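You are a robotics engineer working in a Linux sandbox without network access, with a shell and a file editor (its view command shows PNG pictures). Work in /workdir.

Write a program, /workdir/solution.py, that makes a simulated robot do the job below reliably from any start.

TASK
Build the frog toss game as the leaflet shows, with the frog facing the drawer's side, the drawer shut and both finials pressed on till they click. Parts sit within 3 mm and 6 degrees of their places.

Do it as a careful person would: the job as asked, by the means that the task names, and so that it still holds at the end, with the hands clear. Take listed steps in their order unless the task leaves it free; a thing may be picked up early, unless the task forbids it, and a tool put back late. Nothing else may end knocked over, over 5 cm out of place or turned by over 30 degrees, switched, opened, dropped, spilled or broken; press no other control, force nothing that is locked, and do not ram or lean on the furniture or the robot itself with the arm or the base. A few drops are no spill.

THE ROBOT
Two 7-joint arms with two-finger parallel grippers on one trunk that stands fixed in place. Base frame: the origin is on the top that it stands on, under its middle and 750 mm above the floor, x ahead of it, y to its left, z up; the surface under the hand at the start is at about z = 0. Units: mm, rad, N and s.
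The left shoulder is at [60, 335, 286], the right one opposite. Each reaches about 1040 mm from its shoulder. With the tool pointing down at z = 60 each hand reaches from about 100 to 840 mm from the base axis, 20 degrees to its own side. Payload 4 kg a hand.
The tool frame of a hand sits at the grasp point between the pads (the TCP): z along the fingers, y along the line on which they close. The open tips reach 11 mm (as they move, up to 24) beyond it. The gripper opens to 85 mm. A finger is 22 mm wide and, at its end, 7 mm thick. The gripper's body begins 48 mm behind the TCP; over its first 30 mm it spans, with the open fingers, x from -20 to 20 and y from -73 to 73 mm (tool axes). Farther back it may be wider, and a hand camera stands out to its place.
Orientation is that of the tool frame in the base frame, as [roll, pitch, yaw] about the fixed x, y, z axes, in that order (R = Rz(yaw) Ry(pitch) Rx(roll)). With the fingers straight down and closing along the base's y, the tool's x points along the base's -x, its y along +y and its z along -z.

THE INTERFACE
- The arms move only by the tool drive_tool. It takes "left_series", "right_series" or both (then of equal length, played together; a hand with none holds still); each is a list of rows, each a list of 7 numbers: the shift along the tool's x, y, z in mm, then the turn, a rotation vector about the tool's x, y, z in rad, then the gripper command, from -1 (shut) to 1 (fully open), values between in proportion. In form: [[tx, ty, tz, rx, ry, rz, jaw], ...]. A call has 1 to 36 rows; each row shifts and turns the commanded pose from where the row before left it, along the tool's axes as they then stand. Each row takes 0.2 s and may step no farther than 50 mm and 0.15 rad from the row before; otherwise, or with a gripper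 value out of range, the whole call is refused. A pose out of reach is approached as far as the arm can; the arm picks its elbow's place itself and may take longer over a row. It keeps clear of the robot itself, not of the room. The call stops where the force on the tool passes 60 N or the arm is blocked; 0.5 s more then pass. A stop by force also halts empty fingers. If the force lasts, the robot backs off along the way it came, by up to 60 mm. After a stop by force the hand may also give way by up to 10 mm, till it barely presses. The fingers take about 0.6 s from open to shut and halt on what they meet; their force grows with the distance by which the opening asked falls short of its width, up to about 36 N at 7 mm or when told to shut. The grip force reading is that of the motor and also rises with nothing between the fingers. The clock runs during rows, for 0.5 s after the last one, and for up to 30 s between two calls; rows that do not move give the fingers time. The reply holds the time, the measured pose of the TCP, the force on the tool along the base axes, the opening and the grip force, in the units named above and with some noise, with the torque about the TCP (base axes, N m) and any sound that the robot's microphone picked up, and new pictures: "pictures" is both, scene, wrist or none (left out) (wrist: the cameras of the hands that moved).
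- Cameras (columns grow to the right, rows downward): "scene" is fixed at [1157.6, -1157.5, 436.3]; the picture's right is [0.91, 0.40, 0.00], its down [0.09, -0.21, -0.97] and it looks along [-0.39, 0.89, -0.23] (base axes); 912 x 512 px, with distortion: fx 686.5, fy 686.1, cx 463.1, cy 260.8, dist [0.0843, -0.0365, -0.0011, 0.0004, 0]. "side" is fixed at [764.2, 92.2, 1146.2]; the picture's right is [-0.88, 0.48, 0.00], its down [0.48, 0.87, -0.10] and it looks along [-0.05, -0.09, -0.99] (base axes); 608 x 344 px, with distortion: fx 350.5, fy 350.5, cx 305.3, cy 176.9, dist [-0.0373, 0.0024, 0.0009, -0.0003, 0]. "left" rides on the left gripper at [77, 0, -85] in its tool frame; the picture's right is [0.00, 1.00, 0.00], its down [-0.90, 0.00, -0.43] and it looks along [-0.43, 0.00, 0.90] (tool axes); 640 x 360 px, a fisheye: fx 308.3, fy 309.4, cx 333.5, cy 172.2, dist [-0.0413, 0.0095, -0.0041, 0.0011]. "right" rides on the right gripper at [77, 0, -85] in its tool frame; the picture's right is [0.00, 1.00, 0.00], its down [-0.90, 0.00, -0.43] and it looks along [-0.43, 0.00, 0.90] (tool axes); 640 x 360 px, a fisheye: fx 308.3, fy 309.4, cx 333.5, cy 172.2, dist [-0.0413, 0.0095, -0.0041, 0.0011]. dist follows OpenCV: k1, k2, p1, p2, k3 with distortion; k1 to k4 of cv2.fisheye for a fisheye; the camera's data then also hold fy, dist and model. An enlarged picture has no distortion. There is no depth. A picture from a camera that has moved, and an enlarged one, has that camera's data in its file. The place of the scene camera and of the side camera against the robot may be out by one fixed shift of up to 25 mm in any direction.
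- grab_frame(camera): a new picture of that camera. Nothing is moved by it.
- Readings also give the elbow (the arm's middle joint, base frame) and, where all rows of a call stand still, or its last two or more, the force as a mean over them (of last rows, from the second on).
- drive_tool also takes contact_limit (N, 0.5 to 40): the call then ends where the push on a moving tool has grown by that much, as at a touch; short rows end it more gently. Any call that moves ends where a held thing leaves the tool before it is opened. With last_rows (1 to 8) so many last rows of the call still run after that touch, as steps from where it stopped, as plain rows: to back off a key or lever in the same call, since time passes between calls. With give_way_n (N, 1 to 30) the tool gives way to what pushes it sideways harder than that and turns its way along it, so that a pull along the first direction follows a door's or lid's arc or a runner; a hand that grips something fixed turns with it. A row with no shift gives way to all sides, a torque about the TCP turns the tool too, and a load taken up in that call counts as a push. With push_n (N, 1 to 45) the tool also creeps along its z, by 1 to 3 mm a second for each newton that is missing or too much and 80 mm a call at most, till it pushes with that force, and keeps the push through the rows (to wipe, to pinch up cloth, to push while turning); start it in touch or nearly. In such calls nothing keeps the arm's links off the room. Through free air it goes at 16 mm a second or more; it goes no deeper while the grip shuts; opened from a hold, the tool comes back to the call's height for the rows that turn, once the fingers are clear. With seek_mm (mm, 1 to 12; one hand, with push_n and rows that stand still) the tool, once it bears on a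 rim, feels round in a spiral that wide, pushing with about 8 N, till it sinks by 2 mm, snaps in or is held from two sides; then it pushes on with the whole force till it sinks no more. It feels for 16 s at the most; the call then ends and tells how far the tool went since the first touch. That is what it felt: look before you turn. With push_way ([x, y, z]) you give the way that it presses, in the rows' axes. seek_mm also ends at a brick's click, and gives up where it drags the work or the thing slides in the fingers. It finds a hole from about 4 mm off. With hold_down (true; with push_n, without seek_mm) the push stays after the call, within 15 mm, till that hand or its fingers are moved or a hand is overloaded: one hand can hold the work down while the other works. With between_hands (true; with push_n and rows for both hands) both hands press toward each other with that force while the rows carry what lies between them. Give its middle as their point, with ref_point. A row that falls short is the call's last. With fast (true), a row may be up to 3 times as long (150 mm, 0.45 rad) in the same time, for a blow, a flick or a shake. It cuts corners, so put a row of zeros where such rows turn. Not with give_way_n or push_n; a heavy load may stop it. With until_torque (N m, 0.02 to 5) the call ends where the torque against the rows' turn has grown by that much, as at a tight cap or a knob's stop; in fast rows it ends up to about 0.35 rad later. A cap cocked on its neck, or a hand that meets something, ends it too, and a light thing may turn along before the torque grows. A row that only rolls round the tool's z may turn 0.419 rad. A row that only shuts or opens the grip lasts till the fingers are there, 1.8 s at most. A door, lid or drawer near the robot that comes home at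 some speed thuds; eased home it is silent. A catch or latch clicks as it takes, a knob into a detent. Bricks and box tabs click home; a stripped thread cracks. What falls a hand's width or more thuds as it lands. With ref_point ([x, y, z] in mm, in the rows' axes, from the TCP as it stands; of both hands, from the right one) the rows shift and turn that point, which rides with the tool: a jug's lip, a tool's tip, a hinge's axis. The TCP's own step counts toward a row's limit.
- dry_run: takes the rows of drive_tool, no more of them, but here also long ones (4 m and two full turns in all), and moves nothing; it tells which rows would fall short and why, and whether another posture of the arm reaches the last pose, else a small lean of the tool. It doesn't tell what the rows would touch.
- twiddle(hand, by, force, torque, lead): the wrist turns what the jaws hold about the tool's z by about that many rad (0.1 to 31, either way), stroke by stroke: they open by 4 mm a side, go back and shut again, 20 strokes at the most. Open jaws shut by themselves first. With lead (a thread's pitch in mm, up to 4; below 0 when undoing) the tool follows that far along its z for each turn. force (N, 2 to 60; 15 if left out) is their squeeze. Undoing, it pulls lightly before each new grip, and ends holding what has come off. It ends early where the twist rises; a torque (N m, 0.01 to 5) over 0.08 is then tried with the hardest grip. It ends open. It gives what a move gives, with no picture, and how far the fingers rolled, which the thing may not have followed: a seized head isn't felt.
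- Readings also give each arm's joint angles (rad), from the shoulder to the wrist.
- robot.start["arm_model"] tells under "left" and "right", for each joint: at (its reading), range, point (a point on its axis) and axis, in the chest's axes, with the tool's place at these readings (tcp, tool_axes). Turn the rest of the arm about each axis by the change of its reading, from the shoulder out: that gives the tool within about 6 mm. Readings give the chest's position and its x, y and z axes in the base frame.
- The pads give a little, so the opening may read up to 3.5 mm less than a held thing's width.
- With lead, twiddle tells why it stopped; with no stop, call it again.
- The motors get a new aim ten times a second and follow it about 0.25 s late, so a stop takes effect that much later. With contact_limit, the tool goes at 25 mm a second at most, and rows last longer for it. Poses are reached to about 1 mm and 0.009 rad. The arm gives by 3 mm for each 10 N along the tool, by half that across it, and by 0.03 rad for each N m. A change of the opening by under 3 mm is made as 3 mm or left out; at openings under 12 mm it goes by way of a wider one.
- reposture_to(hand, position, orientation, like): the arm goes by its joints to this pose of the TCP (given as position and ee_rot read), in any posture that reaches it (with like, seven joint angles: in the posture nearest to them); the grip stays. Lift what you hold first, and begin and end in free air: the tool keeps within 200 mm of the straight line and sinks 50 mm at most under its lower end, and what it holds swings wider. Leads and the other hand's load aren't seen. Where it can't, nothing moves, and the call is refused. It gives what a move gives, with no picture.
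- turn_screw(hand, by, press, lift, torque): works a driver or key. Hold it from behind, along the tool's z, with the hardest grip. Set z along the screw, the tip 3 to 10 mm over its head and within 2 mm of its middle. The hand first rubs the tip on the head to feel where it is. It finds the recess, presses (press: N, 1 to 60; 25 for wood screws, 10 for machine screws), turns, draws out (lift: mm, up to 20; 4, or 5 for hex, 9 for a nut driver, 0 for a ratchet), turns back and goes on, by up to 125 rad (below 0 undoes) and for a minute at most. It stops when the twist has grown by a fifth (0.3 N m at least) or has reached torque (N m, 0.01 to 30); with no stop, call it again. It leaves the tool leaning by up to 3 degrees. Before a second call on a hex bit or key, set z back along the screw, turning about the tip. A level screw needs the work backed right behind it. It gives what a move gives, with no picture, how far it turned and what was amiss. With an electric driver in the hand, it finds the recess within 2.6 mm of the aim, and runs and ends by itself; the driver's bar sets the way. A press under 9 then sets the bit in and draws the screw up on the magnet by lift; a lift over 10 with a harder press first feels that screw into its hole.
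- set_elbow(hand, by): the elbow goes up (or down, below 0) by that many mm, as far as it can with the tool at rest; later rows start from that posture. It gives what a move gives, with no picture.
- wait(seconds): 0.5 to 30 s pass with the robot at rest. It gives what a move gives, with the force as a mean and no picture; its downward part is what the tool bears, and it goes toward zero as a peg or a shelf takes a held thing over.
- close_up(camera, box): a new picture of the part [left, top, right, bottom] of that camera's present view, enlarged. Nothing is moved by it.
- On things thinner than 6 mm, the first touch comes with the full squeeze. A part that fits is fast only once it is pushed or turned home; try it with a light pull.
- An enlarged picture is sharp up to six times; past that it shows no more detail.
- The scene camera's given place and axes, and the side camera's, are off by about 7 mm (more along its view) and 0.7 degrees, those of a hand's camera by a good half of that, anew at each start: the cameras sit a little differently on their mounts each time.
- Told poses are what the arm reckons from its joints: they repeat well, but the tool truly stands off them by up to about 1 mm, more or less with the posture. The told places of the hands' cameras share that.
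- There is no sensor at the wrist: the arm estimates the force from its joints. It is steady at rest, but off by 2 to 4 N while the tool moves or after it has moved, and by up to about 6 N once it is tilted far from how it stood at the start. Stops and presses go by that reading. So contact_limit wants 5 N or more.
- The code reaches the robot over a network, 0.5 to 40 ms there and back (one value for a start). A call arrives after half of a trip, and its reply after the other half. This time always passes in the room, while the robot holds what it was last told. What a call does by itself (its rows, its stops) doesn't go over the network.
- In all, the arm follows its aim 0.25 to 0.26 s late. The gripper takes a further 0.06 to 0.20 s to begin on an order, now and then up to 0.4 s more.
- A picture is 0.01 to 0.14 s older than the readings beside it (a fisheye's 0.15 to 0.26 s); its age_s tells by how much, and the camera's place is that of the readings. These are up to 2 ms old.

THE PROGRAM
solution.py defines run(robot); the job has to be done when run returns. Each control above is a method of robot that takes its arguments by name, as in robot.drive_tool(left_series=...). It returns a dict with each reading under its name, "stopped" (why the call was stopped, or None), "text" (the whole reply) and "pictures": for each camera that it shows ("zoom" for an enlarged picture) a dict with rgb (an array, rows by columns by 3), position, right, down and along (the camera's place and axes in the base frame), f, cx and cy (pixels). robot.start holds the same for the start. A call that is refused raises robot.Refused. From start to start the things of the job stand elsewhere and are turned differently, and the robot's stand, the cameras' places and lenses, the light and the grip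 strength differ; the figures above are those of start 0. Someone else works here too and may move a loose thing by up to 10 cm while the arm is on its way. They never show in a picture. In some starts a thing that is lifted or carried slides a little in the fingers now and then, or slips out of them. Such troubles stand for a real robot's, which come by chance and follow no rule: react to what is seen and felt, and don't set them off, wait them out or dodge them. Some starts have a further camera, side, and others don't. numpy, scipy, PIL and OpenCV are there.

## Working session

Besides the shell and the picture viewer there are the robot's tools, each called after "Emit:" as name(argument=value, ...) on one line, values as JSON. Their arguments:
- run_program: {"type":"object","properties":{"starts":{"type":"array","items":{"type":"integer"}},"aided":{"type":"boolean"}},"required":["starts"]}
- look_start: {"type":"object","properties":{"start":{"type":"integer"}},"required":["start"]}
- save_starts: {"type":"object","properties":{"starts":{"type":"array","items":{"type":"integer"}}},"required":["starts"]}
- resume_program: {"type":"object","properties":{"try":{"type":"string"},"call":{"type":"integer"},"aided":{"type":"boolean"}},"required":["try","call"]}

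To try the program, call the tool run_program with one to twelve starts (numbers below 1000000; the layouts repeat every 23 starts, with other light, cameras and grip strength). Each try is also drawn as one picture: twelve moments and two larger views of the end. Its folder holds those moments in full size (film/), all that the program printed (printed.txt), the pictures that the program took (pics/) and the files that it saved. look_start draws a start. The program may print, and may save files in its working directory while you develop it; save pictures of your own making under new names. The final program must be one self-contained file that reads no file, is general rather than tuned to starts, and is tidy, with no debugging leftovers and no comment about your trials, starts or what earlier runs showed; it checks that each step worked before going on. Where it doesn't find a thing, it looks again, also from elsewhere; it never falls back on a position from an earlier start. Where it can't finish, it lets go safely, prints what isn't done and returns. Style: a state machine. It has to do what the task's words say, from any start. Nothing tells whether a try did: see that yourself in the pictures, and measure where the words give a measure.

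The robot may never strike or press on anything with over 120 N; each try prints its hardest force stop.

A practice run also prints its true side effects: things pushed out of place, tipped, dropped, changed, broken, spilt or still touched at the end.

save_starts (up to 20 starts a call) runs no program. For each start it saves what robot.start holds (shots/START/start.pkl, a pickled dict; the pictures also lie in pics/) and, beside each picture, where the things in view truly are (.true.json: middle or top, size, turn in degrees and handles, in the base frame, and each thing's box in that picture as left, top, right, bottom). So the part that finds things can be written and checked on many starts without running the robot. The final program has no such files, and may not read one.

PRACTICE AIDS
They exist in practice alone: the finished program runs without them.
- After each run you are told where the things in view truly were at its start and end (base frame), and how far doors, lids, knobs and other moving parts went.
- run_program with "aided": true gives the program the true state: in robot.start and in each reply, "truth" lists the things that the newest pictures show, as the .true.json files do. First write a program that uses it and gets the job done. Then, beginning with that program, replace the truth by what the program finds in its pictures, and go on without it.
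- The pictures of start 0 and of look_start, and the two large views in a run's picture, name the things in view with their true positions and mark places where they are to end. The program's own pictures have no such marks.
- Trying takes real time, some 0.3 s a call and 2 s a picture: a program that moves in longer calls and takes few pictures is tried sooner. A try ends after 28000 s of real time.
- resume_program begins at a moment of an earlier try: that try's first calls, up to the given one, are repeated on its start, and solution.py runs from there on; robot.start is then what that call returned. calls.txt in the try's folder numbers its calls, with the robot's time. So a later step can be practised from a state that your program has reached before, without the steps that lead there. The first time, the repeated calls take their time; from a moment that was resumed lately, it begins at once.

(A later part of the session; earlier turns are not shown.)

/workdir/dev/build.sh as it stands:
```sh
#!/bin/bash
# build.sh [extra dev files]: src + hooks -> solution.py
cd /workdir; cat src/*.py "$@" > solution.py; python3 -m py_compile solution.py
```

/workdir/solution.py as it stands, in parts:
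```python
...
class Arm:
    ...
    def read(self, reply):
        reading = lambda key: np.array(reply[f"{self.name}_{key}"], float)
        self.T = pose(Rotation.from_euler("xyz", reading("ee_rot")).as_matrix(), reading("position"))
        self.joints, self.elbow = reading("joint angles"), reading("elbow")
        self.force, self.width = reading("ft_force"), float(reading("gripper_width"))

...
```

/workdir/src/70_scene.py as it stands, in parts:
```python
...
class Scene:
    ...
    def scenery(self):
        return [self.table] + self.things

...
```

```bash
        if not arm.creep(moved(arm.aim, 40 * EZ), 4.0, 25):
            raise Setback(f"the {arm.load.name} didn't come up: {arm.stopped}")
        return self.check_grip

    def measure_grip(self, watched):
        """Fits the held part in its own hand's camera and, if that watches, in the other hand's."""
        scene, arm, part = self.scene, self.arm, self.arm.load
        point, size = part.middle + 12 * self.way(self.step), 2 * part.shape.radius + 75
        wobble = Joint(np.eye(4), 0.6, 0.08)
        views = [scene.view(arm, point, size, wobble) or scene.view(arm, wobble=wobble)]
        if watched:
            views += filter(None, [scene.view(scene.other(arm), point, size, Joint(np.eye(4), 1.0, 0.15))])
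        chain, joint, results = [arm.T, wobble] + self.hold, self.hold[0], []
        before = joint.T
        for degrees, reaches in ((0, (3, 1.5, 1)), (0, (9, 6, 3, 1.5, 1)), (-15, (7, 4, 2, 1)), (15, (7, 4, 2, 1))):
            joint.T = before @ turn(EY, degrees)
            results.append((fit(views, [(part, chain)], [joint], scene.scenery, reaches)[0], joint.T))
            if results[-1][0] > GOOD_FIT:
                break
        share, joint.T = max(results, key=lambda result: result[0])
        shares = scene.measure(views, (3, 1.5, 1, 1), [(part, chain)], [joint]) if watched else {part: share}
        part.T = chain_pose(chain)[0]
        arm.grip = inv(arm.T) @ part.T
        log("grip", part.name, len(views), np.array([r[0] for r in results]), np.array(list(shares.values())), off(joint), "wob", *[off(v.wobble)[:3] for v in views], "aim", (arm.T - arm.aim)[:3, 3])  # dev
        snap("grip", views, [part] + ([scene.cabinet] + list(scene.built)) * watched, scene.scenery)  # dev
        return shares

    def check_grip(self):
        arm = self.arm
        if arm.width < arm.held_width - 3.5 and arm.width < 4 or "left the" in str(arm.stopped):
            return self.dropped
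        self.measure_grip(False)
        return self.carry if self.plan.final else self.put_down

    def dropped(self):
        arm = self.arm
        self.last_seen = arm.load.middle
        self.scene.loose.remove(arm.load)
        arm.load = None
        arm.set_opening(OPEN)
        self.scene.search(self.last_seen)
        return self.after(f"the {self.plan.part.name} slipped out of the fingers", self.choose)

    # ---- putting down ----

    def shift_cabinet(self):
        arm, cabinet = self.arm, self.scene.cabinet
        self.cabinet_moves += 1
        stops = [arm.aim] + [T @ inv(arm.grip) for T in self.cabinet_way]
        legs = [Leg(A, B) for A, B in zip(stops, stops[1:])]
        arm.follow([T for leg in legs for T in leg.steps(0.4)])
        log("carried", arm.force, arm.width, (arm.T - arm.aim)[:3, 3])  # dev
        down = moved(arm.aim, (self.origin @ inv(arm.grip) - arm.aim)[2, 3] * EZ)
        arm.straight(moved(down, 10 * EZ), 0.4)
        arm.creep(down, 2.0, 30)
        log("set down", arm.force, arm.width, (arm.T - arm.aim)[:3, 3])  # dev
        cabinet.T = shift(*cabinet.T[:2, 3]) @ turn(EZ, heading(cabinet.T))
        self.let_go(self.plan.release)
        views = self.scene.look_round(apply(cabinet.T, (0, 0, DECK)), 330, 2, (), cabinet, (330,), (50, 65), [arm])
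        before = cabinet.T  # dev
        self.scene.locate_cabinet(views)
        log("cabinet now", show(cabinet.T), np.array(apart(before, cabinet.T)))  # dev
        return self.choose

    def put_down(self):
        """Lowers the held part to its rest, lets go and looks how it has come to lie."""
        plan, arm, part = self.plan, self.arm, self.plan.part
        tool = plan.target @ inv(arm.grip)
        self.scene.go(arm, moved(tool, 30 * EZ))
        arm.creep(moved(tool, -0.5 * EZ), 2.5, 7)
        part.rests.append(plan.target[2, :3])
        self.last_seen = part.middle
        self.let_go(plan.release)
        return self.look_again if len(part.rests) < 4 else self.after(f"the {part.name} is hard to turn over", self.look_again)

    # ---- building a part in ----

    def carry(self):
        """Takes the part over its place, and the other hand to where it can watch."""
        scene, arm, part = self.scene, self.arm, self.plan.part
        scene.go(arm, self.tool_before_entry(22, 15 * (part.name == "drawer")))
        self.watch()
        return self.line_up

    def watch(self):
        scene, arm, part, step = self.scene, self.arm, self.plan.part, self.step
        seated = self.tool_before_entry(-step.depth + DRAWER_LEFT_OUT * (step.name == "drawer"))
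        passing = [Body(arm.gripper.shape, T) for T in (seated, between(arm.aim, seated, 0.5), seated @ shift(z=-STANDOFF))]
        points = apply(self.tool_before_entry(6) @ arm.grip, leading_corners(part.name))
        points = np.vstack([points, points + 10 * self.way(step) + 5 * EZ, part.middle])
        hidden_by = [body for body in scene.obstacles if body is not part]
        closing, far = arm.T[:3, 1], 170 + 1.2 * part.shape.radius

        def worth(sights):
            return -14 * np.abs(np.abs(sights @ closing) - 0.72) + 8 * sights[:, 2]

        legs = scene.find_vantage(scene.other(arm), points, hidden_by, worth, (far, far + 60, far + 130), (20, 30, 42), passing)
        scene.travel(scene.other(arm), legs)
        self.watching = legs is not None
        log("watch", legs and unit(points.mean(0) - (scene.other(arm).T @ arm.camera)[:3, 3]), closing)  # dev

    def line_up(self):
        """Measures the part against its place and corrects, till it is right in front of it."""
        arm, part = self.arm, self.plan.part
        for _ in range(4):
            shares = self.measure_grip(True)
            if shares[self.scene.cabinet] < 0.35:
                return self.after("the cabinet isn't where it was", self.survey)
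            if shares[part] < 0.35:
                return self.after(f"the {part.name} isn't seen in the hand", self.check_grip)
            tool = self.tool_before_entry(6)
            mm, degrees = apart(tool @ arm.grip, part.T)
            log("line up", (tool @ arm.grip - part.T)[:3, 3], round(degrees, 2))  # dev
            if mm < 2.5 and degrees < 1.5:
                return self.insert
            if not arm.creep(tool, 4.0, 12, rest=2):
                return self.back_off
        return self.insert

    def insert(self):
        arm, part, step = self.arm, self.plan.part, self.step
        depth = step.depth - DRAWER_LEFT_OUT * (step.name == "drawer")
        arm.creep(self.tool_before_entry(2), 2.0, 12)
        log("entry", (arm.T - arm.aim)[:3, 3], arm.force)  # dev
        if arm.creep(self.tool_before_entry(-min(depth + 1, 10)), 1.5, 12) and depth >= 9:
            log("entered", (arm.T - arm.aim)[:3, 3], arm.force)  # dev
            arm.creep(self.tool_before_entry(-depth - 1), 3.0, 12)
        log("inserted", (arm.T - self.tool_before_entry(-depth))[:3, 3], arm.force)  # dev
        self.measure_grip(True)
        short = (self.goal(step) - part.T)[:3, 3] @ self.way(step)
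        log("short", round(short, 2), (inv(self.goal(step) @ self.plan.symmetry) @ part.T)[:3, 3], round(misfit(part.name, part.T, self.goal(step))[1], 2))  # dev
        if short > {"drawer": 15, "finial": depth - 2}.get(step.name, 2.5):
            return self.back_off
        return self.push_finial if step.name == "finial" else self.release

    def back_off(self):
        arm = self.arm
        arm.creep(moved(arm.aim, self.way(self.step) * ((self.tool_before_entry(10) - arm.T)[:3, 3] @ self.way(self.step))), 3.0, 25, rest=2)
        arm.resettle()
        return self.after(f"the {self.plan.part.name} didn't go in", self.line_up)

    def push_finial(self):
        arm = self.arm
        for force in (15, 30, 45):
            arm.follow([arm.aim] * 8, push_n=force, push_way=list(map(float, -arm.T[2, :3])))
            log("push", force, arm.force, arm.T[:3, 3], arm.width)  # dev
            if "click" in arm.heard:
                self.step.clicked = True
                break
        arm.aim = arm.T
        return self.release

    def release(self):
        """Lets go of the part, and looks whether it sits in its place."""
        scene, arm, part, step = self.scene, self.arm, self.plan.part, self.step
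        self.let_go(self.plan.release)
        self.last_seen = part.middle
        mm, degrees, share = self.check_place(part, self.goal(step))
        if share < 0.4 or mm > {"drawer": 20, "finial": 7}.get(step.name, 2.5) or degrees > 5:
            return self.after(f"the {part.name} doesn't sit in its place", self.look_again)
        scene.loose.remove(part)
        scene.built[part], step.part, self.barred = inv(scene.cabinet.T) @ part.T, part, []
        step.done = step.name != "drawer" and (step.name != "finial" or step.clicked)
        return self.choose

    def check_place(self, part, goal):
        """How far a part is from a pose on the cabinet (mm, degrees), and the share of its edges found."""
        scene = self.scene
        place, built = inv(scene.cabinet.T) @ goal, scene.built.pop(part, None) is not None
        views = [scene.view(arm, part.middle, 2 * part.shape.radius + 75, Joint(np.eye(4), 1.0, 0.15)) for arm in scene.arms]
        views, chain = [view for view in views if view], loose(part.T, part.middle, 3, 6)
        share = scene.measure(views, (4, 2, 1), [(part, chain)], chain[:1])[part]
        if built:
            scene.built[part] = inv(scene.cabinet.T) @ part.T
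        mm, degrees = misfit(part.name, part.T, scene.cabinet.T @ place) if part.name != "wheel" else (
            apart(part.T, scene.cabinet.T @ place)[0], 90 - abs(90 - angle(part.T[:3, 0], scene.cabinet.T[:3, 0])))
        log("check", part.name, len(views), round(share, 2), (inv(scene.cabinet.T) @ part.T - place)[:3, 3], round(mm, 2), round(degrees, 2))  # dev
        snap("check", views, [part, scene.cabinet], scene.scenery)  # dev
        return mm, degrees, share

    def shut_drawer(self):
        """Pushes the knob with the side of the shut fingers."""
        scene, step, drawer = self.scene, self.step, self.step.part
        tools = [(arm, shift(0, -42, 34) @ turn(EZ, degrees) @ DOWN) for arm in scene.arms for degrees in (-90, 90)]
        arm, tool = min(tools, key=lambda option: awkwardness(option[0].side, np.array([drawer.T, self.seat(step)]) @ option[1], 0).max()
                        + 2 * (option[0] is not self.arm))
        arm.opening = 0
        start, home = drawer.T @ shift(y=-10) @ tool, self.seat(step) @ tool
        scene.go(arm, start @ shift(z=-STANDOFF))
        arm.creep(start, 5.0, 12)
        arm.creep(moved(home, -8 * self.way(step)), 4.0, 15)
        log("nearly shut", (arm.T - home)[:3, 3], arm.force)  # dev
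        arm.creep(moved(home, 3 * self.way(step)), 1.5, 25)
        log("shut", (arm.T - home)[:3, 3], arm.force)  # dev
        arm.straight(moved(arm.aim, -12 * self.way(step)))
        arm.straight(arm.aim @ shift(z=-STANDOFF), rest=2)
        arm.resettle()
        drawer.T = self.seat(step)
        mm, degrees, share = self.check_place(drawer, self.seat(step))
        step.done = mm < 1.8 and share > 0.4
        return self.choose if step.done else self.after("the drawer isn't shut", self.choose)

    def press_finial(self):
        self.step.done = True
        return self.choose

    # ---- trouble, and the end ----

    def recover(self):
        for arm in self.scene.arms:
            if arm.T[2, 3] < 200:
                arm.creep(moved(arm.T, 40 * EZ), 5.0, 20, rest=2)
            arm.resettle()
            if arm.load:
                return self.check_grip
        return self.survey

    def give_up(self):
        return self.finish

    def finish(self):
        for arm in self.scene.arms:
            self.scene.park(arm)
        undone = [step.name for step in self.steps if not step.done]
        print("Not done: " + ", ".join(undone) if undone else "The game is built.")


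def run(robot):
    robot = Spy(robot)  # dev
    Builder(robot).run()
EOF
python3 - <<'EOF'
import re
p='/workdir/src/20_shapes.py'; s=open(p).read()
s=s.replace('''    """One part's place in the cabinet's frame, how deep it goes in, and which way."""

    def __init__(self, name, place, depth, way=-EZ):
        self.name, self.place, self.depth, self.way = name, place, depth, way
        self.part, self.setbacks = None, 0
''','''    """One part's place on the cabinet (or on the part of an earlier step), how deep it goes in, and which way."""

    def __init__(self, name, place, depth, way=-EZ, base=None):
        self.name, self.place, self.depth, self.way, self.base = name, place, depth, way, base
        self.part, self.done, self.clicked, self.setbacks = None, False, False, 0
''')
s=s.replace('''    return steps + [Step("finial", shift(116 * s, 81, DECK + 110), 8) for s in SIDES]
''','''    return steps + [Step("finial", shift(z=110), 8, base=step) for step in steps if step.name == "tall post"]


def leading_corners(name):
    """Points just outside the end of a part that goes in first."""
    shape = SHAPES[name]
    if name == "drawer":
        return corners(100, (152, 152), (10, 40))
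    lowest = shape.vertices[shape.vertices[:, 2] < shape.low[2] + 3]
    return corners(*np.abs(lowest[:, :2]).max(0), (shape.low[2], shape.low[2] + 10))
''')
s=s.replace('''SMALL_PARTS = ("short post", "frog", "bridge", "finial")
''','''SMALL_PARTS = ("short post", "frog", "bridge", "finial")

# How far a part may move once it is built in (mm, degrees), where that is more than a little
PLAY = {"wheel": ((0.8, 0.3, 0.3), (20, 0.4, 0.4)), "drawer": ((0.5, 1.5, 0.3), 0.4),
        "tall post": (0.3, (0.3, 0.3, 2)), "short post": (0.3, (0.3, 0.3, 2))}
''')
open(p,'w').write(s)
p='/workdir/src/40_robot.py'; s=open(p).read()
s=s.replace('''        self.load, self.grip = None, None
''','''        self.load = self.grip = self.held_width = self.stopped = None
''')
s=s.replace('''    def set_opening(self, width):''','''    def creep(self, goal, row_mm, limit, rest=0):
        """Goes straight to the goal in short rows, but stops where it meets a push of this many N."""
        return self.follow(list(Leg(self.aim, goal).samples(row_mm, row_mm / 2)[1:]) + [goal] * rest, contact_limit=limit)

    def resettle(self):
        """At rest in free air: lets what the arm reads correct the reckoning of what it was told."""
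        mm, degrees = apart(self.aim, self.T)
        log("resettle", self.name, (self.T - self.aim)[:3, 3], round(degrees, 2), "q", self.joints, "f", self.force)  # dev
        self.aim = between(self.aim, self.T, 0.8 if mm > 1.2 or degrees > 0.5 else 0.2)

    def reposture(self):
        """Keeps the tool where it is, and takes the posture with the elbow up."""
        self.read(self.robot.reposture_to(hand=self.name, position=list(self.T[:3, 3]), like=list(posture(self.side, self.T)[0]),
                                          orientation=list(Rotation.from_matrix(self.T[:3, :3]).as_euler("xyz"))))
        self.aim = self.T

    def set_opening(self, width):''')
open(p,'w').write(s)
p='/workdir/src/60_grasps.py'; s=open(p).read()
s=s.replace('def cabinet_places(cabinet, table, bodies):','def cabinet_places(cabinet, table, bodies, cost_of_moving):')
s=s.replace('''/ 4 + 12)
    cost[0] -= 12''','''/ 4)
    cost[1:] += cost_of_moving''')
s=s.replace('''    placing = [grasps.costs + np.min([awkwardness(arm.side, goal @ grasps.tools, grasps.widths) for goal in goals], axis=0)
               for arm in arms]''','''    goals = goals or [resting(part.name, RESTS[part.name][0][0], (500, 0), degrees) for degrees in (0, 90, 180, 270)]
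    placing = [grasps.costs + np.min([awkwardness(arm.side, goal @ grasps.tools, grasps.widths) for goal in goals], axis=0)
               for arm in arms]''')
s=s.replace('''        self.opening, self.target, self.release, self.final = opening, target, release, final
''','''        self.opening, self.target, self.release, self.final = opening, target, release, final
        self.symmetry = np.eye(4)     # the turn of the part against its place that doesn't show
''')
open(p,'w').write(s)
EOF
cat >> dev/hook.py <<'EOF'
def show(T): return f'{T[:3,3]} head {heading(T):.1f} tilt {angle(T[:3,2],EZ):.1f}'
def off(j): o=j.offset; return np.r_[o[:3],np.degrees(o[3:])]
import os as _os
_os.makedirs('snaps',exist_ok=True); _os.makedirs('states',exist_ok=True)
def snap(tag,views,bodies,others):
    ims=[]
    for view in views:
        im=view.rgb[...,::-1].copy()
        for k,b in enumerate(bodies):
            e=Edges(view,b,[b.T],list(bodies)+list(others),1.0,most=300)
            if e.count:
                for p in view.project(apply(b.T,e.marks)): cv2.circle(im,(int(round(p[0]*4)),int(round(p[1]*4))),5,(255,0,255) if k==0 else (0,255,255),-1,cv2.LINE_AA,2)
        ims.append(cv2.resize(im,(int(im.shape[1]*520/im.shape[0]),520),interpolation=cv2.INTER_AREA))
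    if ims: cv2.imwrite(f'snaps/{_clock[1]:04d}_{tag}.jpg',np.hstack(ims))
class _P(_pickle.Pickler):
    def persistent_id(self,o):
        if isinstance(o,Spy): return ('robot',)
        if isinstance(o,Shape):
            for n,s in SHAPES.items():
                if s is o: return ('shape',n)
        if isinstance(o,type) and o.__name__ in ('Builder','Scene','Arm','Body','Shape','Solid','Step','Plan','Joint','Lens','Lump','View'): return ('class',o.__name__)
def checkpoint(b,state):
    if state.__name__ in ('choose','carry','put_down','push_finial','recover','line_up','finish','inspect','grasp'):
        with open(f'states/{_clock[1]:04d}_{state.__name__}.pkl','wb') as f: _P(f).dump((b,state.__name__,list(_clock)))
def restore(robot,path):
    class U(_pickle.Unpickler):
        def persistent_load(self,p): return robot if p[0]=='robot' else SHAPES[p[1]] if p[0]=='shape' else globals()[p[1]]
    b,name,c=U(open(path,'rb')).load(); _clock[:]=c
    return b,name
EOF
cat > dev/resume.sh <<'EOF'
#!/bin/bash
# resume.sh STATEFILE [extra]: build a solution.py that goes on from a saved state
cd /workdir; f=$(realpath $1); shift
cat > /tmp/resume_tail.py <<E2


def run(robot):
    robot = Spy(robot)
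    b, name = restore(robot, "$f")
    b.survey, first = getattr(b, name), b.survey
    def once():
        s = b.survey; del b.survey
        return getattr(b, name)
    b.survey = once
    b.run()
E2
dev/build.sh dev/hook.py /tmp/resume_tail.py "$@"
EOF
chmod +x dev/resume.sh; dev/build.sh dev/hook.py && wc -l solution.py; grep -n "click\|left the\|leaves" -r runs/*/printed.txt runs/*/log.txt | head; head -20 runs/017_start3/calls.txt
```

```text
2287 solution.py
1 2.4 s drive_tool
2 4.7 s drive_tool
3 7.4 s drive_tool
4 10.2 s drive_tool
5 13.6 s drive_tool
6 17.1 s drive_tool
7 19.5 s drive_tool
8 19.5 s close_up
9 22.2 s drive_tool
10 22.2 s close_up
11 24.4 s drive_tool
12 24.4 s close_up
13 26.6 s drive_tool
14 26.6 s close_up
15 28.8 s drive_tool
16 28.8 s close_up
17 31.1 s drive_tool
18 31.1 s close_up
19 33.0 s drive_tool
20 33.0 s close_up
```

Emit:
run_program(starts=[2,1])

```text
start 2: the program crashed; ended at 18 s after 7 calls; force stops 0; side effects: none; picture: runs/018_start2/film.png
truly, at the start (base frame, mm): frog game cabinet middle [461.0, 22.0, 48.0], turned 10.0 degrees; short post middle [441.0, 352.0, 38.0], turned 83.0 degrees; short post middle [480.0, 284.0, 38.0], turned -78.0 degrees; tall post middle [575.0, 225.0, 77.0], turned 90.0 degrees; tall post middle [640.0, 224.0, 77.0], turned 90.0 degrees; back board middle [552.0, 420.0, 61.0], turned 180.0 degrees; front rail middle [552.0, 378.0, 23.0], turned 180.0 degrees; side fence middle [586.0, 336.0, 58.0], turned 180.0 degrees; side fence middle [586.0, 294.0, 58.0], turned 180.0 degrees; brass bridge middle [644.0, -415.0, 27.0], turned 133.0 degrees; brass bridge middle [635.0, -332.0, 31.0], turned -67.0 degrees; brass frog middle [631.0, -196.0, 37.0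], turned 17.0 degrees; paddle wheel middle [529.0, -271.0, 30.0], turned 88.0 degrees; token drawer middle [418.0, -297.0, 30.0], turned 88.0 degrees; finial middle [586.0, -432.0, 20.0], turned -162.0 degrees; finial middle [634.0, -281.0, 20.0], turned 85.0 degrees
truly, at the end (base frame, mm): frog game cabinet middle [461.0, 22.0, 48.0], turned 10.0 degrees; short post middle [441.0, 352.0, 38.0], turned 83.0 degrees; short post middle [480.0, 284.0, 38.0], turned -78.0 degrees; tall post middle [575.0, 225.0, 77.0], turned 90.0 degrees; tall post middle [640.0, 224.0, 77.0], turned 90.0 degrees; back board middle [552.0, 420.0, 61.0], turned 180.0 degrees; front rail middle [552.0, 378.0, 23.0], turned 180.0 degrees; side fence middle [586.0, 336.0, 58.0], turned 180.0 degrees; side fence middle [586.0, 294.0, 58.0], turned 180.0 degrees; brass bridge middle [644.0, -415.0, 27.0], turned 133.0 degrees; brass bridge middle [635.0, -332.0, 31.0], turned -67.0 degrees; brass frog middle [631.0, -196.0, 37.0], turned 17.0 degrees; paddle wheel middle [529.0, -271.0, 30.0], turned 88.0 degrees; token drawer middle [418.0, -297.0, 30.0], turned 88.0 degrees; finial middle [586.0, -432.0, 20.0], turned -162.0 degrees; finial middle [634.0, -281.0, 20.0], turned 85.0 degrees
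Traceback (most recent call last):
  File "solution.py", line 2235, in run
    Builder(robot).run()
    ~~~~~~~~~~~~~~~~~~^^
  File "solution.py", line 1840, in run
    state = state()
  File "solution.py", line 1882, in survey
    self.scene.survey()
    ~~~~~~~~~~~~~~~~~^^
  File "solution.py", line 1688, in survey
    self.locate_cabinet(views)
    ~~~~~~~~~~~~~~~~~~~^^^^^^^
  File "solution.py", line 1707, in locate_cabinet
    self.measure(views, (3, 2), spreads=FLAT)
    ~~~~~~~~~~~~^^^^^^^^^^^^^^^^^^^^^^^^^^^^^
  File "solution.py", line 1678, in measure
    shares = fit(views, targets, joints, self.scenery, reaches, **options)
  File "solution.py", line 651, in fit
    edge_sets = [Edges(view, body, chain, scene, reach, **options) for view in views for body, chain in targets]
                 ~~~~~^^^^^^^^^^^^^^^^^^^^^^^^^^^^^^^^^^^^^^^^^^^^
  File "solution.py", line 558, in __init__
    hits = cast(camera[:3, 3], unit(np.vstack([to, to - aside, to + aside])), scene)
  File "solution.py", line 204, in cast
    shape, R = body.shape, body.T[:3, :3]
               ^^^^^^^^^^
AttributeError: 'NoneType' object has no attribute 'shape'

start 1: the program crashed; ended at 26 s after 8 calls; force stops 0; side effects: none; picture: runs/018_start1/film.png
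truly, at the start (base frame, mm): frog game cabinet middle [457.0, -11.0, 48.0], turned 148.0 degrees; short post middle [427.0, 305.0, 38.0], turned 135.0 degrees; short post middle [560.0, 119.0, 11.0], turned 52.0 degrees; tall post middle [584.0, 208.0, 77.0], turned 85.0 degrees; tall post middle [649.0, 202.0, 77.0], turned 85.0 degrees; back board middle [577.0, 404.0, 61.0], turned 175.0 degrees; front rail middle [573.0, 363.0, 23.0], turned 175.0 degrees; side fence middle [604.0, 318.0, 58.0], turned 175.0 degrees; side fence middle [601.0, 276.0, 58.0], turned 175.0 degrees; brass bridge middle [587.0, -375.0, 31.0], turned -30.0 degrees; brass bridge middle [688.0, -274.0, 23.0], turned 98.0 degrees; brass frog middle [633.0, -225.0, 40.0], turned 90.0 degrees; paddle wheel middle [564.0, -275.0, 30.0], turned 90.0 degrees; token drawer middle [454.0, -305.0, 30.0], turned 90.0 degrees; finial middle [677.0, -446.0, 12.0], turned -18.0 degrees; finial middle [665.0, -335.0, 20.0], turned 41.0 degrees
truly, at the end (base frame, mm): frog game cabinet middle [457.0, -11.0, 48.0], turned 148.0 degrees; short post middle [427.0, 305.0, 38.0], turned 135.0 degrees; short post middle [560.0, 119.0, 11.0], turned 52.0 degrees; tall post middle [584.0, 208.0, 77.0], turned 85.0 degrees; tall post middle [649.0, 202.0, 77.0], turned 85.0 degrees; back board middle [577.0, 404.0, 61.0], turned 175.0 degrees; front rail middle [573.0, 363.0, 23.0], turned 175.0 degrees; side fence middle [604.0, 318.0, 58.0], turned 175.0 degrees; side fence middle [601.0, 276.0, 58.0], turned 175.0 degrees; brass bridge middle [587.0, -375.0, 31.0], turned -30.0 degrees; brass bridge middle [688.0, -274.0, 23.0], turned 98.0 degrees; brass frog middle [633.0, -225.0, 40.0], turned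 90.0 degrees; paddle wheel middle [564.0, -275.0, 30.0], turned 90.0 degrees; token drawer middle [454.0, -305.0, 30.0], turned 90.0 degrees; finial middle [677.0, -446.0, 12.0], turned -18.0 degrees; finial middle [665.0, -335.0, 20.0], turned 41.0 degrees
Traceback (most recent call last):
  File "solution.py", line 2235, in run
    Builder(robot).run()
    ~~~~~~~~~~~~~~~~~~^^
  File "solution.py", line 1840, in run
    state = state()
  File "solution.py", line 1882, in survey
    self.scene.survey()
    ~~~~~~~~~~~~~~~~~^^
  File "solution.py", line 1688, in survey
    self.locate_cabinet(views)
    ~~~~~~~~~~~~~~~~~~~^^^^^^^
  File "solution.py", line 1707, in locate_cabinet
    self.measure(views, (3, 2), spreads=FLAT)
    ~~~~~~~~~~~~^^^^^^^^^^^^^^^^^^^^^^^^^^^^^
  File "solution.py", line 1678, in measure
    shares = fit(views, targets, joints, self.scenery, reaches, **options)
  File "solution.py", line 651, in fit
    edge_sets = [Edges(view, body, chain, scene, reach, **options) for view in views for body, chain in targets]
                 ~~~~~^^^^^^^^^^^^^^^^^^^^^^^^^^^^^^^^^^^^^^^^^^^^
  File "solution.py", line 558, in __init__
    hits = cast(camera[:3, 3], unit(np.vstack([to, to - aside, to + aside])), scene)
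  File "solution.py", line 204, in cast
    shape, R = body.shape, body.T[:3, :3]
               ^^^^^^^^^^
AttributeError: 'NoneType' object has no attribute 'shape'
```

```bash
cd /workdir; python3 - <<'EOF'
p='/workdir/src/70_scene.py'; s=open(p).read()
s=s.replace("return [self.table] + self.things","return ([self.table] if self.table else []) + self.things")
open(p,'w').write(s)
EOF
dev/build.sh dev/hook.py; python3 -m pyflakes solution.py 2>&1 | head
```

```text
python3.13: No module named pyflakes
```

Emit:
run_program(starts=[2])

```text
start 2: the program ran to its end; ended at 295 s after 180 calls; force stops 0; side effects: none; picture: runs/019_start2/film.png
truly, at the start (base frame, mm): frog game cabinet middle [461.0, 22.0, 48.0], turned 10.0 degrees; short post middle [441.0, 352.0, 38.0], turned 83.0 degrees; short post middle [480.0, 284.0, 38.0], turned -78.0 degrees; tall post middle [575.0, 225.0, 77.0], turned 90.0 degrees; tall post middle [640.0, 224.0, 77.0], turned 90.0 degrees; back board middle [552.0, 420.0, 61.0], turned 180.0 degrees; front rail middle [552.0, 378.0, 23.0], turned 180.0 degrees; side fence middle [586.0, 336.0, 58.0], turned 180.0 degrees; side fence middle [586.0, 294.0, 58.0], turned 180.0 degrees; brass bridge middle [644.0, -415.0, 27.0], turned 133.0 degrees; brass bridge middle [635.0, -332.0, 31.0], turned -67.0 degrees; brass frog middle [631.0, -196.0, 37.0], turned 17.0 degrees; paddle wheel middle [529.0, -271.0, 30.0], turned 88.0 degrees; token drawer middle [418.0, -297.0, 30.0], turned 88.0 degrees; finial middle [586.0, -432.0, 20.0], turned -162.0 degrees; finial middle [634.0, -281.0, 20.0], turned 85.0 degrees
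truly, at the end (base frame, mm): frog game cabinet middle [460.0, 1.0, 48.0], turned -20.0 degrees; short post middle [441.0, 352.0, 38.0], turned 83.0 degrees; short post middle [480.0, 284.0, 38.0], turned -78.0 degrees; tall post middle [575.0, 225.0, 77.0], turned 90.0 degrees; tall post middle [640.0, 224.0, 77.0], turned 90.0 degrees; back board middle [552.0, 420.0, 61.0], turned 180.0 degrees; front rail middle [552.0, 378.0, 23.0], turned 180.0 degrees; side fence middle [586.0, 336.0, 58.0], turned 180.0 degrees; side fence middle [586.0, 294.0, 58.0], turned 180.0 degrees; brass bridge middle [644.0, -415.0, 27.0], turned 133.0 degrees; brass bridge middle [635.0, -332.0, 31.0], turned -67.0 degrees; brass frog middle [631.0, -196.0, 37.0], turned 17.0 degrees; paddle wheel middle [529.0, -271.0, 30.0], turned 88.0 degrees; token drawer middle [447.0, -32.0, 32.0], turned -20.0 degrees; finial middle [586.0, -432.0, 20.0], turned -162.0 degrees; finial middle [634.0, -281.0, 20.0], turned 85.0 degrees
drawer: the drawer isn't shut
drawer: the drawer isn't shut
drawer: the drawer isn't shut
drawer: the drawer isn't shut
drawer: the drawer isn't shut
drawer: the drawer isn't shut
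drawer: the drawer isn't shut
drawer: the drawer isn't shut
drawer: the drawer isn't shut
drawer: the drawer isn't shut
drawer: the drawer isn't shut
Not done: drawer, frog, wheel, bridge, bridge, tall post, tall post, short post, short post, back board, front rail, side fence, side fence, finial, finial
```

```bash
cd /workdir; grep -v "resettle" runs/019_start2/log.txt | cut -c1-250 | head -95; ls runs/019_start2/snaps | tr '\n' ' '
```

```text
[   0.0 #0] STATE survey drawer
[  18.1 #7] cabinet [461.06  21.73   0.07] head 9.6 tilt 0.0 0.82
[  18.1 #7] drawer [ 476.67 -299.      8.12] head 88.1 tilt 0.3 0.77
[  18.1 #7] brass tray [ 528.18 -270.6    -0.06] head 88.2 tilt 0.0 0.74
[  18.1 #7] wood tray [575.29 224.94   0.13] head -0.5 tilt 0.0 0.55
[  40.8 #16] calibrated [0.78 0.81 0.77 0.83 0.85 0.77 0.85 0.85 0.83] [-0.15  2.33  5.77 -0.02  0.12  0.17] [0.77 1.3  7.5  0.35 0.08 0.08]
[  40.8 #16] confirm drawer [0.49 0.17] 0.76
[  40.8 #16] confirm back board [0.26 0.14] 0.76
[  40.8 #16] confirm side fence [0.68 0.38] 0.82
[  40.8 #16] confirm side fence [0.13 0.14] 0.81
[  40.8 #16] confirm front rail [0.31 0.75] 0.86
[  40.8 #16] confirm tall post [0.6  1.69] 0.8
[  40.8 #16] confirm tall post [0.83 1.11] 0.79
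[  40.8 #16] confirm wheel [2.27 6.55] 0.69
[  40.8 #16] lumps [(2, array([ 622., -192.,   38.]), 1647), (2, array([ 642., -414.,   32.]), 278), (2, array([ 634., -332.,   38.]), 242), (2, array([ 632., -280.,   28.]), 171), (2, array([ 588., -428.,   22.]), 146), (2, array([442., 350.,  64.])
[  57.9 #23] identify [480. 284.  42.] 3 short post 8 0.88 [479.48 283.38  24.44] head -77.8 tilt 0.0
[  66.8 #29] identify [440. 356.  42.] 3 short post 8 0.89 [440.85 351.51  23.85] head 83.1 tilt 0.1
[  75.5 #35] identify [ 622. -192.   38.] 3 frog 10 0.76 [ 629.43 -193.5    17.98] head 17.3 tilt 0.8
[  85.3 #41] identify [ 642. -414.   32.] 3 bridge 1 0.8 [ 640.15 -412.71   13.3 ] head 134.0 tilt 10.4
[  93.3 #47] identify [ 634. -332.   38.] 3 bridge 1 0.81 [ 634.23 -332.42   17.04] head 112.9 tilt 0.1
[ 100.1 #53] identify [ 632. -280.   28.] 3 finial 10 0.88 [ 633.23 -281.03    9.23] head 74.7 tilt 1.1
[ 109.3 #59] identify [ 588. -428.   22.] 3 finial 10 0.85 [ 585.02 -431.77    9.02] head 91.7 tilt 0.6
[ 109.3 #59] STATE choose drawer
[ 109.3 #59] STATE make_room drawer
[ 109.3 #59] place [460.   0.   0.] head -20.0 tilt 0.0 []
[ 109.3 #59] STATE approach drawer
[ 114.2 #61] standoff cabinet 0.89 [ 0.62 -0.41  0.07] 0.1
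[ 114.2 #61] STATE grasp drawer
[ 119.7 #64] grasp True 53.2 53 [ 0.12 -0.39 -0.61] [0.5 0.4 0.7]
[ 119.7 #64] STATE shift_cabinet drawer
[ 123.0 #65] carried [-0.9 -0.6 -9.1] 53.2 [0.76 0.56 0.8 ]
[ 125.3 #67] set down [-1.9 -0.9 -8.2] 53.2 [-0.14  0.56  0.71]
[ 134.1 #74] cabinet now [459.35   0.82  -0.02] head -20.1 tilt 0.0 [0.45 0.09]
[ 134.1 #74] STATE choose drawer
[ 134.1 #74] STATE make_room drawer
[ 134.1 #74] place [459.35   0.82   0.  ] head -20.1 tilt 0.0 []
[ 134.1 #74] STATE plan_step drawer
[ 134.1 #74] plan ('right', 'drawer', array([ 0, 28, 24]), np.int64(70), 85, 85, 'lean', 10, 10) 1.58 98 1
[ 134.1 #74] STATE approach drawer
[ 142.6 #77] standoff drawer 0.87 [-0.83 -0.19 -0.18] 0.3
[ 142.6 #77] STATE grasp drawer
[ 148.2 #80] grasp True 70.0 70 [-0.27  0.37 -0.76] [-0.5  1.4  1.6]
[ 148.2 #80] STATE lift drawer
[ 150.9 #81] STATE check_grip drawer
[ 150.9 #82] grip drawer 1 [0.88] [0.88] [-0.57 -0.15  0.71 -0.15  0.01 -0.12] wob [0. 0. 0.] aim [-0.25 -0.34  1.09]
[ 150.9 #82] STATE carry drawer
[ 160.0 #84] watch [ 0.7  -0.25 -0.67] [ 0.94 -0.34  0.  ]
[ 160.0 #84] STATE line_up drawer
[ 160.0 #86] grip drawer 2 [0.82] [0.82 0.86] [-0.57 -0.07  0.91  0.15 -0.15 -0.04] wob [0.12 0.08 0.17] [ 0.16  0.03 -0.42] aim [-0.63 -0.32  0.54]
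[ 160.0 #86] line up [  5.76  15.25 -15.4 ] 0.25
[ 162.3 #89] grip drawer 2 [0.8] [0.81 0.88] [-0.66 -0.07  1.01  0.12 -0.1  -0.04] wob [ 0.08 -0.08  0.29] [-0.16 -0.16 -0.45] aim [-0.62  0.18  0.27]
[ 162.3 #89] line up [ 0.87 -0.53  0.  ] 0.17
[ 162.3 #89] STATE insert drawer
[ 163.5 #90] entry [-0.71  0.31  0.58] [0.  1.7 0.5]
[ 165.8 #91] entered [-0.44  0.04 -0.12] [-1.   1.3 -0.5]
[ 171.9 #92] inserted [-0.49  0.46 -0.23] [-1.1  0.  -0.5]
[ 171.9 #94] grip drawer 2 [0.7  0.69 0.69 0.69] [0.69 0.91] [1.19 0.08 1.34 0.4  0.7  0.16] wob [-0.23 -0.12  0.07] [-0.48 -0.25  0.2 ] aim [-0.84 -0.48 -0.23]
[ 171.9 #94] short -0.58 [-0.04  0.58 -1.03] 0.89
[ 171.9 #94] STATE release drawer
[ 176.5 #99] check drawer 2 0.82 [-0.51 -0.62 -1.44] 1.98 0.48
[ 176.5 #99] STATE choose drawer
[ 176.5 #99] STATE shut_drawer drawer
[ 185.7 #102] nearly shut [-3.81 -7.83 -0.28] [-0.4  1.9  0.1]
[ 187.8 #103] shut [-1.11 -1.13 -0.68] [-3.2 -5.   3.1]
[ 190.1 #107] check drawer 2 0.92 [-0.42 -0.78 -0.8 ] 2.02 1.16
[ 190.1 #107] SETBACK the drawer isn't shut
[ 190.1 #107] STATE choose drawer
[ 190.1 #107] STATE shut_drawer drawer
[ 199.1 #111] nearly shut [-3.45 -8.03 -0.68] [0.1 1.4 1.8]
[ 201.2 #112] shut [-1.45 -0.93 -0.58] [-3.9 -5.2  4.8]
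[ 203.4 #115] check drawer 1 0.91 [-0.56 -1.61 -1.24] 3.66 2.15
[ 203.4 #115] SETBACK the drawer isn't shut
[ 203.4 #115] STATE choose drawer
[ 203.4 #115] STATE shut_drawer drawer
[ 208.9 #118] nearly shut [-2.85 -7.58 -0.39] [-1.2  1.4  1.8]
[ 211.1 #119] shut [-0.65 -0.68 -0.99] [-2.7 -6.   4.6]
[ 213.2 #122] check drawer 1 0.91 [-0.58 -1.67 -1.12] 3.64 2.24
[ 213.2 #122] SETBACK the drawer isn't shut
[ 213.2 #122] STATE choose drawer
[ 213.2 #122] STATE shut_drawer drawer
[ 218.8 #125] nearly shut [-2.91 -7.21 -0.59] [0.8 0.6 0.3]
[ 220.9 #126] shut [-0.31 -0.81 -0.59] [-2.8 -9.6  4.2]
[ 223.1 #129] check drawer 1 0.91 [-0.61 -1.6  -1.2 ] 3.64 2.16
[ 223.1 #129] SETBACK the drawer isn't shut
[ 223.1 #129] STATE choose drawer
[ 223.1 #129] STATE shut_drawer drawer
[ 228.5 #132] nearly shut [-2.53 -7.52 -0.09] [0.8 0.  1.6]
[ 230.6 #133] shut [-0.23 -0.62 -1.09] [-3.5 -5.   5.3]
[ 233.0 #136] check drawer 1 0.91 [-0.57 -1.65 -1.2 ] 3.67 2.18
[ 233.0 #136] SETBACK the drawer isn't shut
[ 233.0 #136] STATE choose drawer
[ 233.0 #136] STATE shut_drawer drawer
[ 238.4 #139] nearly shut [-2.64 -7.13 -0.4 ] [-0.4  0.1  1.6]
[ 240.5 #140] shut [-0.44 -0.73 -0.5 ] [-3.6 -5.4  3. ]
[ 242.7 #143] check drawer 1 0.91 [-0.49 -1.64 -1.16] 3.62 2.19
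0023_found.jpg 0029_found.jpg 0035_found.jpg 0041_found.jpg 0047_found.jpg 0053_found.jpg 0059_found.jpg 0061_standoff.jpg 0077_standoff.jpg 0082_grip.jpg 0086_grip.jpg 0089_grip.jpg 0094_grip.jpg 0099_check.jpg 0107_check.jpg 0115_check.jpg 0122_check.jpg 0129_check.jpg 0136_check.jpg 0143_check.jpg 0150_check.jpg 0157_check.jpg 0164_check.jpg 0171_check.jpg 0178_check.jpg 
```

```bash
cd /workdir; cat > dev/sn.py <<'EOF'
import sys,glob,cv2,numpy as np
# sn.py RUNDIRGLOB n1 n2 ... -> view/a.png (stack of snaps)
run=glob.glob(f'/workdir/runs/{sys.argv[1]}*')[0]
ims=[cv2.imread(f) for n in sys.argv[2:] for f in sorted(glob.glob(f'{run}/snaps/{int(n):04d}_*'))]
rows=[];row=[]
for im in ims:
    if row and sum(i.shape[1] for i in row)+im.shape[1]>1600: rows.append(row);row=[]
    row.append(im)
rows.append(row)
W=max(sum(i.shape[1] for i in r) for r in rows)
out=np.vstack([np.hstack(r+[np.zeros((r[0].shape[0],W-sum(i.shape[1] for i in r),3),np.uint8)]) for r in rows])
cv2.imwrite('/workdir/view/a.png',out)
EOF
python3 dev/sn.py 019 89 61 107 77
```

```text
(no output)
```

View /workdir/view/a.png

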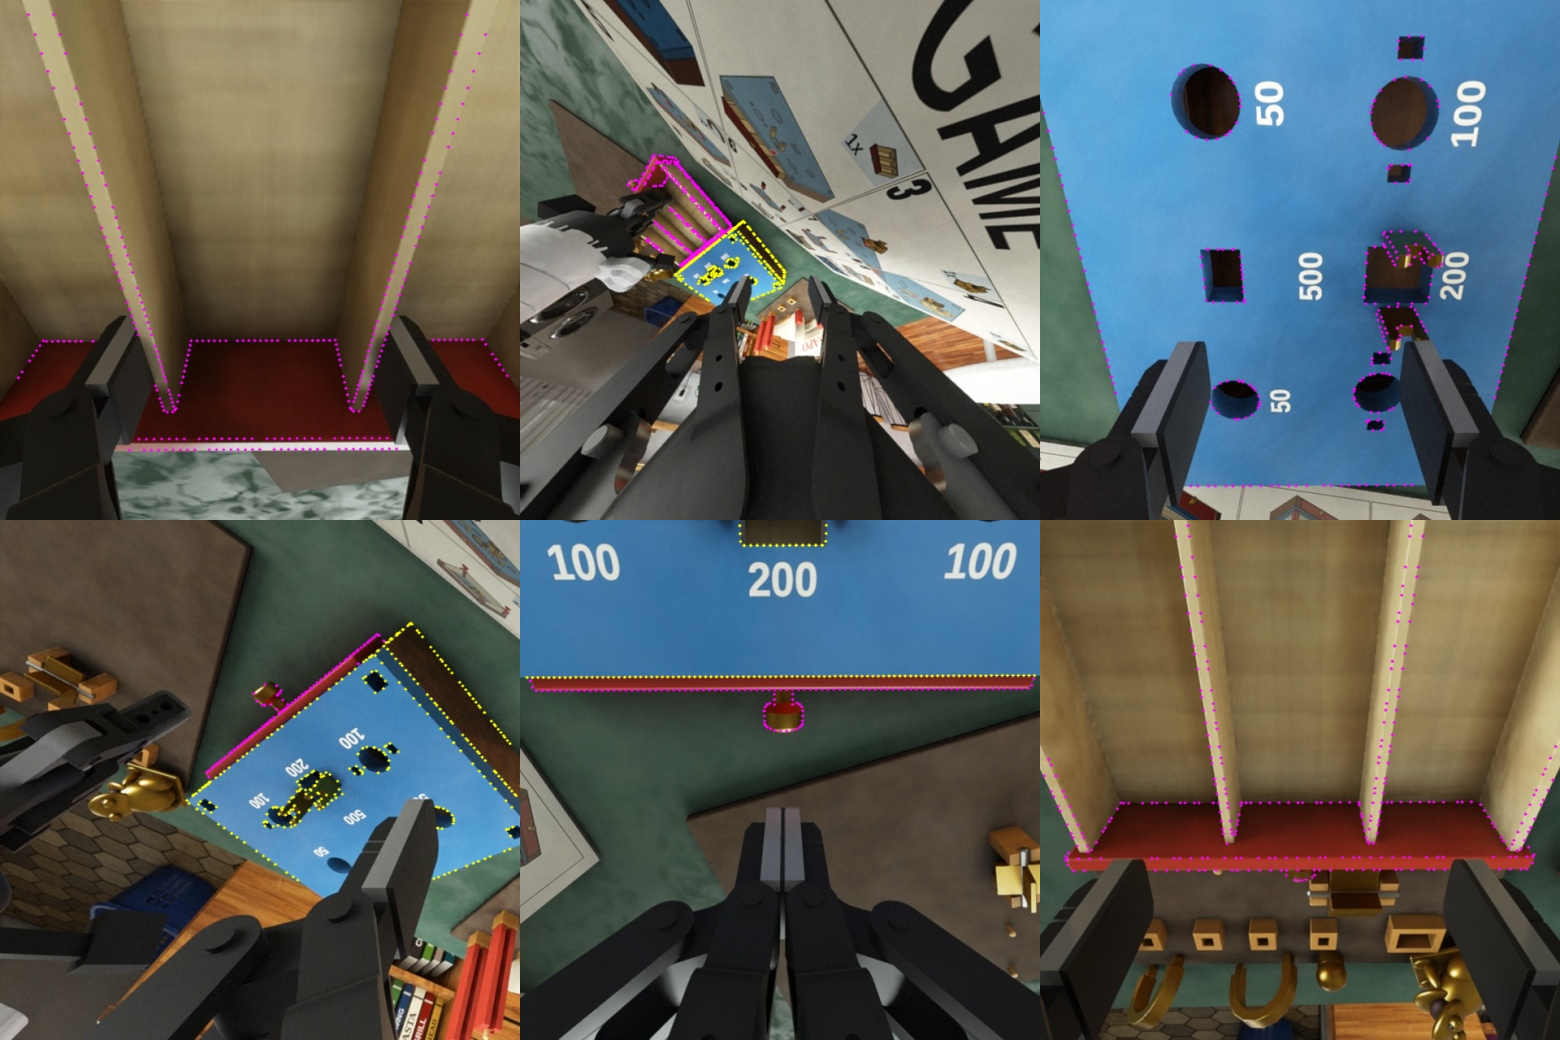

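```bash
cd /workdir; ls runs/019_start2/pics | head -80 | tr '\n' ' '; for n in 088 089 106 107; do for f in runs/019_start2/pics/${n}_*.json; do echo $f; cat $f | tr -d '\n ' | cut -c1-400; echo; done; done; grep resettle runs/019_start2/log.txt | cut -c1-200 | tail -42 | head -22
```

```text
000_left.json 000_left.png 000_right.json 000_right.png 000_scene.json 000_scene.png 000_side.json 000_side.png 003_left.json 003_left.png 003_right.json 003_right.png 005_left.json 005_left.png 005_right.json 005_right.png 006_left.json 006_left.png 006_right.json 006_right.png 008_left.json 008_left.png 008_right.json 008_right.png 009_left.json 009_left.png 009_right.json 009_right.png 013_zoom.json 013_zoom.png 015_zoom.json 015_zoom.png 019_zoom.json 019_zoom.png 022_zoom.json 022_zoom.png 026_zoom.json 026_zoom.png 028_zoom.json 028_zoom.png 031_zoom.json 031_zoom.png 033_zoom.json 033_zoom.png 036_zoom.json 036_zoom.png 038_zoom.json 038_zoom.png 041_zoom.json 041_zoom.png 043_zoom.json 043_zoom.png 045_zoom.json 045_zoom.png 048_zoom.json 048_zoom.png 050_zoom.json 050_zoom.png 052_zoom.json 052_zoom.png 055_zoom.json 055_zoom.png 057_zoom.json 057_zoom.png 060_zoom.json 060_zoom.png 062_zoom.json 062_zoom.png 064_zoom.json 064_zoom.png 067_zoom.json 067_zoom.png 069_zoom.json 069_zoom.png 072_zoom.json 072_zoom.png 074_zoom.json 074_zoom.png 077_zoom.json 077_zoom.png runs/019_start2/pics/088_*.json

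runs/019_start2/pics/089_*.json

runs/019_start2/pics/106_zoom.json
{"position":[408.1,-139.5,127.7],"right":[0.9393,-0.343,0.0035],"down":[-0.2809,-0.7636,0.5813],"along":[-0.1968,-0.5471,-0.8137],"f":397.8,"cx":328.6,"cy":303.1,"age_s":0.216}

runs/019_start2/pics/107_zoom.json
{"position":[150.5,4.4,301.7],"right":[-0.5709,0.8126,-0.1173],"down":[0.6337,0.5269,0.5664],"along":[0.5221,0.2491,-0.8157],"f":149.2,"cx":319.8,"cy":319.8,"age_s":0.181}

[  90.4 #44] resettle right [ 1.05  0.22 -0.76] 0.16 q [ 0.48  0.72  0.67  1.38 -0.46  1.19  0.28] f [0.2 2.1 3. ]
[  93.3 #46] resettle right [-0.44 -0.28  1.04] 0.38 q [-0.01  0.41  0.09  2.22 -0.45  0.23  1.74] f [-0.7 -1.7  1.5]
[  95.9 #48] resettle right [ 0.21 -0.03  0.92] 0.24 q [ 0.48  0.52  0.47  1.84 -0.3   0.81  1.19] f [-1.5 -0.1 -1. ]
[  98.1 #50] resettle right [-0.15 -0.12 -0.26] 0.21 q [ 0.26  0.78  0.62  1.29 -0.45  1.21  0.81] f [-0.5  1.6  0.5]
[ 100.1 #52] resettle right [-0.45 -0.52 -0.57] 0.12 q [ 0.47  1.18  0.62  0.56 -0.34  1.82  0.4 ] f [-1.1  1.8  2.2]
[ 103.3 #54] resettle right [-0.38 -0.51  0.66] 0.17 q [ 0.37  0.68  0.78  1.36 -0.47  1.29  0.31] f [0.2 0.9 1.5]
[ 105.4 #56] resettle right [ 0.03 -0.3   0.22] 0.18 q [ 0.19  0.64  0.89  1.84 -0.64  0.96  0.25] f [0.5 0.7 1. ]
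[ 109.3 #58] resettle right [-0.2   0.09  0.08] 0.21 q [ 0.13  0.43  0.34  2.22 -0.28  0.3   1.62] f [1.9 2.4 1. ]
[ 114.2 #60] resettle left [-1.74 -0.41 -0.03] 0.32 q [ 1.16  0.73  0.86  1.57 -0.59  1.12 -0.33] f [ 0.3 -1.3  0.6]
[ 129.5 #70] resettle left [0.26 0.76 0.91] 0.14 q [ 1.09  0.71  0.71  1.5  -0.5   1.11  0.07] f [-0.4  0.   0.1]
[ 131.4 #71] resettle left [-0.1  -0.41 -0.1 ] 0.15 q [ 0.88  0.68  0.71  1.08 -0.42  1.53  0.3 ] f [0.8 0.2 1.3]
[ 134.1 #73] resettle left [-0.55 -1.09 -0.43] 0.13 q [ 1.29  0.69  0.5   1.1  -0.12  1.58  0.68] f [ 0.6 -0.9  1.9]
[ 138.6 #75] resettle left [0.1 0.5 0.2] 0.36 q [ 0.33  0.34  1.    1.48 -0.29  1.48  1.38] f [-0.2  0.  -0.2]
[ 142.6 #76] resettle right [ 0.41 -0.42  0.05] 0.18 q [-0.06  0.39 -0.2   2.19  0.25  0.41  2.77] f [0.6 0.1 0.8]
[ 156.2 #83] resettle right [-0.79 -0.39  0.67] 0.32 q [ 0.64  0.57  0.28  2.1  -0.03  0.61  0.86] f [ 0.2 -0.3 -0.4]
[ 160.0 #84] resettle left [ 0.26 -0.16 -0.88] 0.23 q [1.24 0.09 0.04 2.05 0.22 0.94 1.2 ] f [1.2 0.  0.5]
[ 176.5 #97] resettle right [-0.54 -0.22  0.41] 0.16 q [ 0.81  0.61  0.27  1.73 -0.06  0.96  0.69] f [1.6 0.3 0.9]
[ 178.4 #100] resettle right [-0.81 -0.76  0.17] 0.1 q [ 0.56  0.4   0.21  2.09 -0.12  0.67  0.95] f [-0.8  0.4  1.4]
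[ 190.1 #105] resettle right [-0.42 -0.07 -0.58] 0.38 q [ 0.68  0.48  0.24  1.96 -0.16  0.73  0.87] f [-0.3  1.7  0.3]
[ 194.0 #108] resettle left [ 0.5  0.1 -0.2] 0.21 q [ 0.33  0.35  1.    1.48 -0.29  1.48  1.37] f [-0.2 -1.2 -0.4]
[ 195.1 #109] resettle right [-0.39 -0.35 -0.27] 0.11 q [ 0.69  0.48  0.24  1.94 -0.15  0.76  0.86] f [-0.4  1.3  1. ]
[ 203.4 #114] resettle right [-0.75 -0.08 -0.08] 0.27 q [ 0.68  0.47  0.23  1.95 -0.15  0.73  0.86] f [-0.7 -0.1 -0.5]cat: 'runs/019_start2/pics/088_*.json': No such file or directory
cat: 'runs/019_start2/pics/089_*.json': No such file or directory
```

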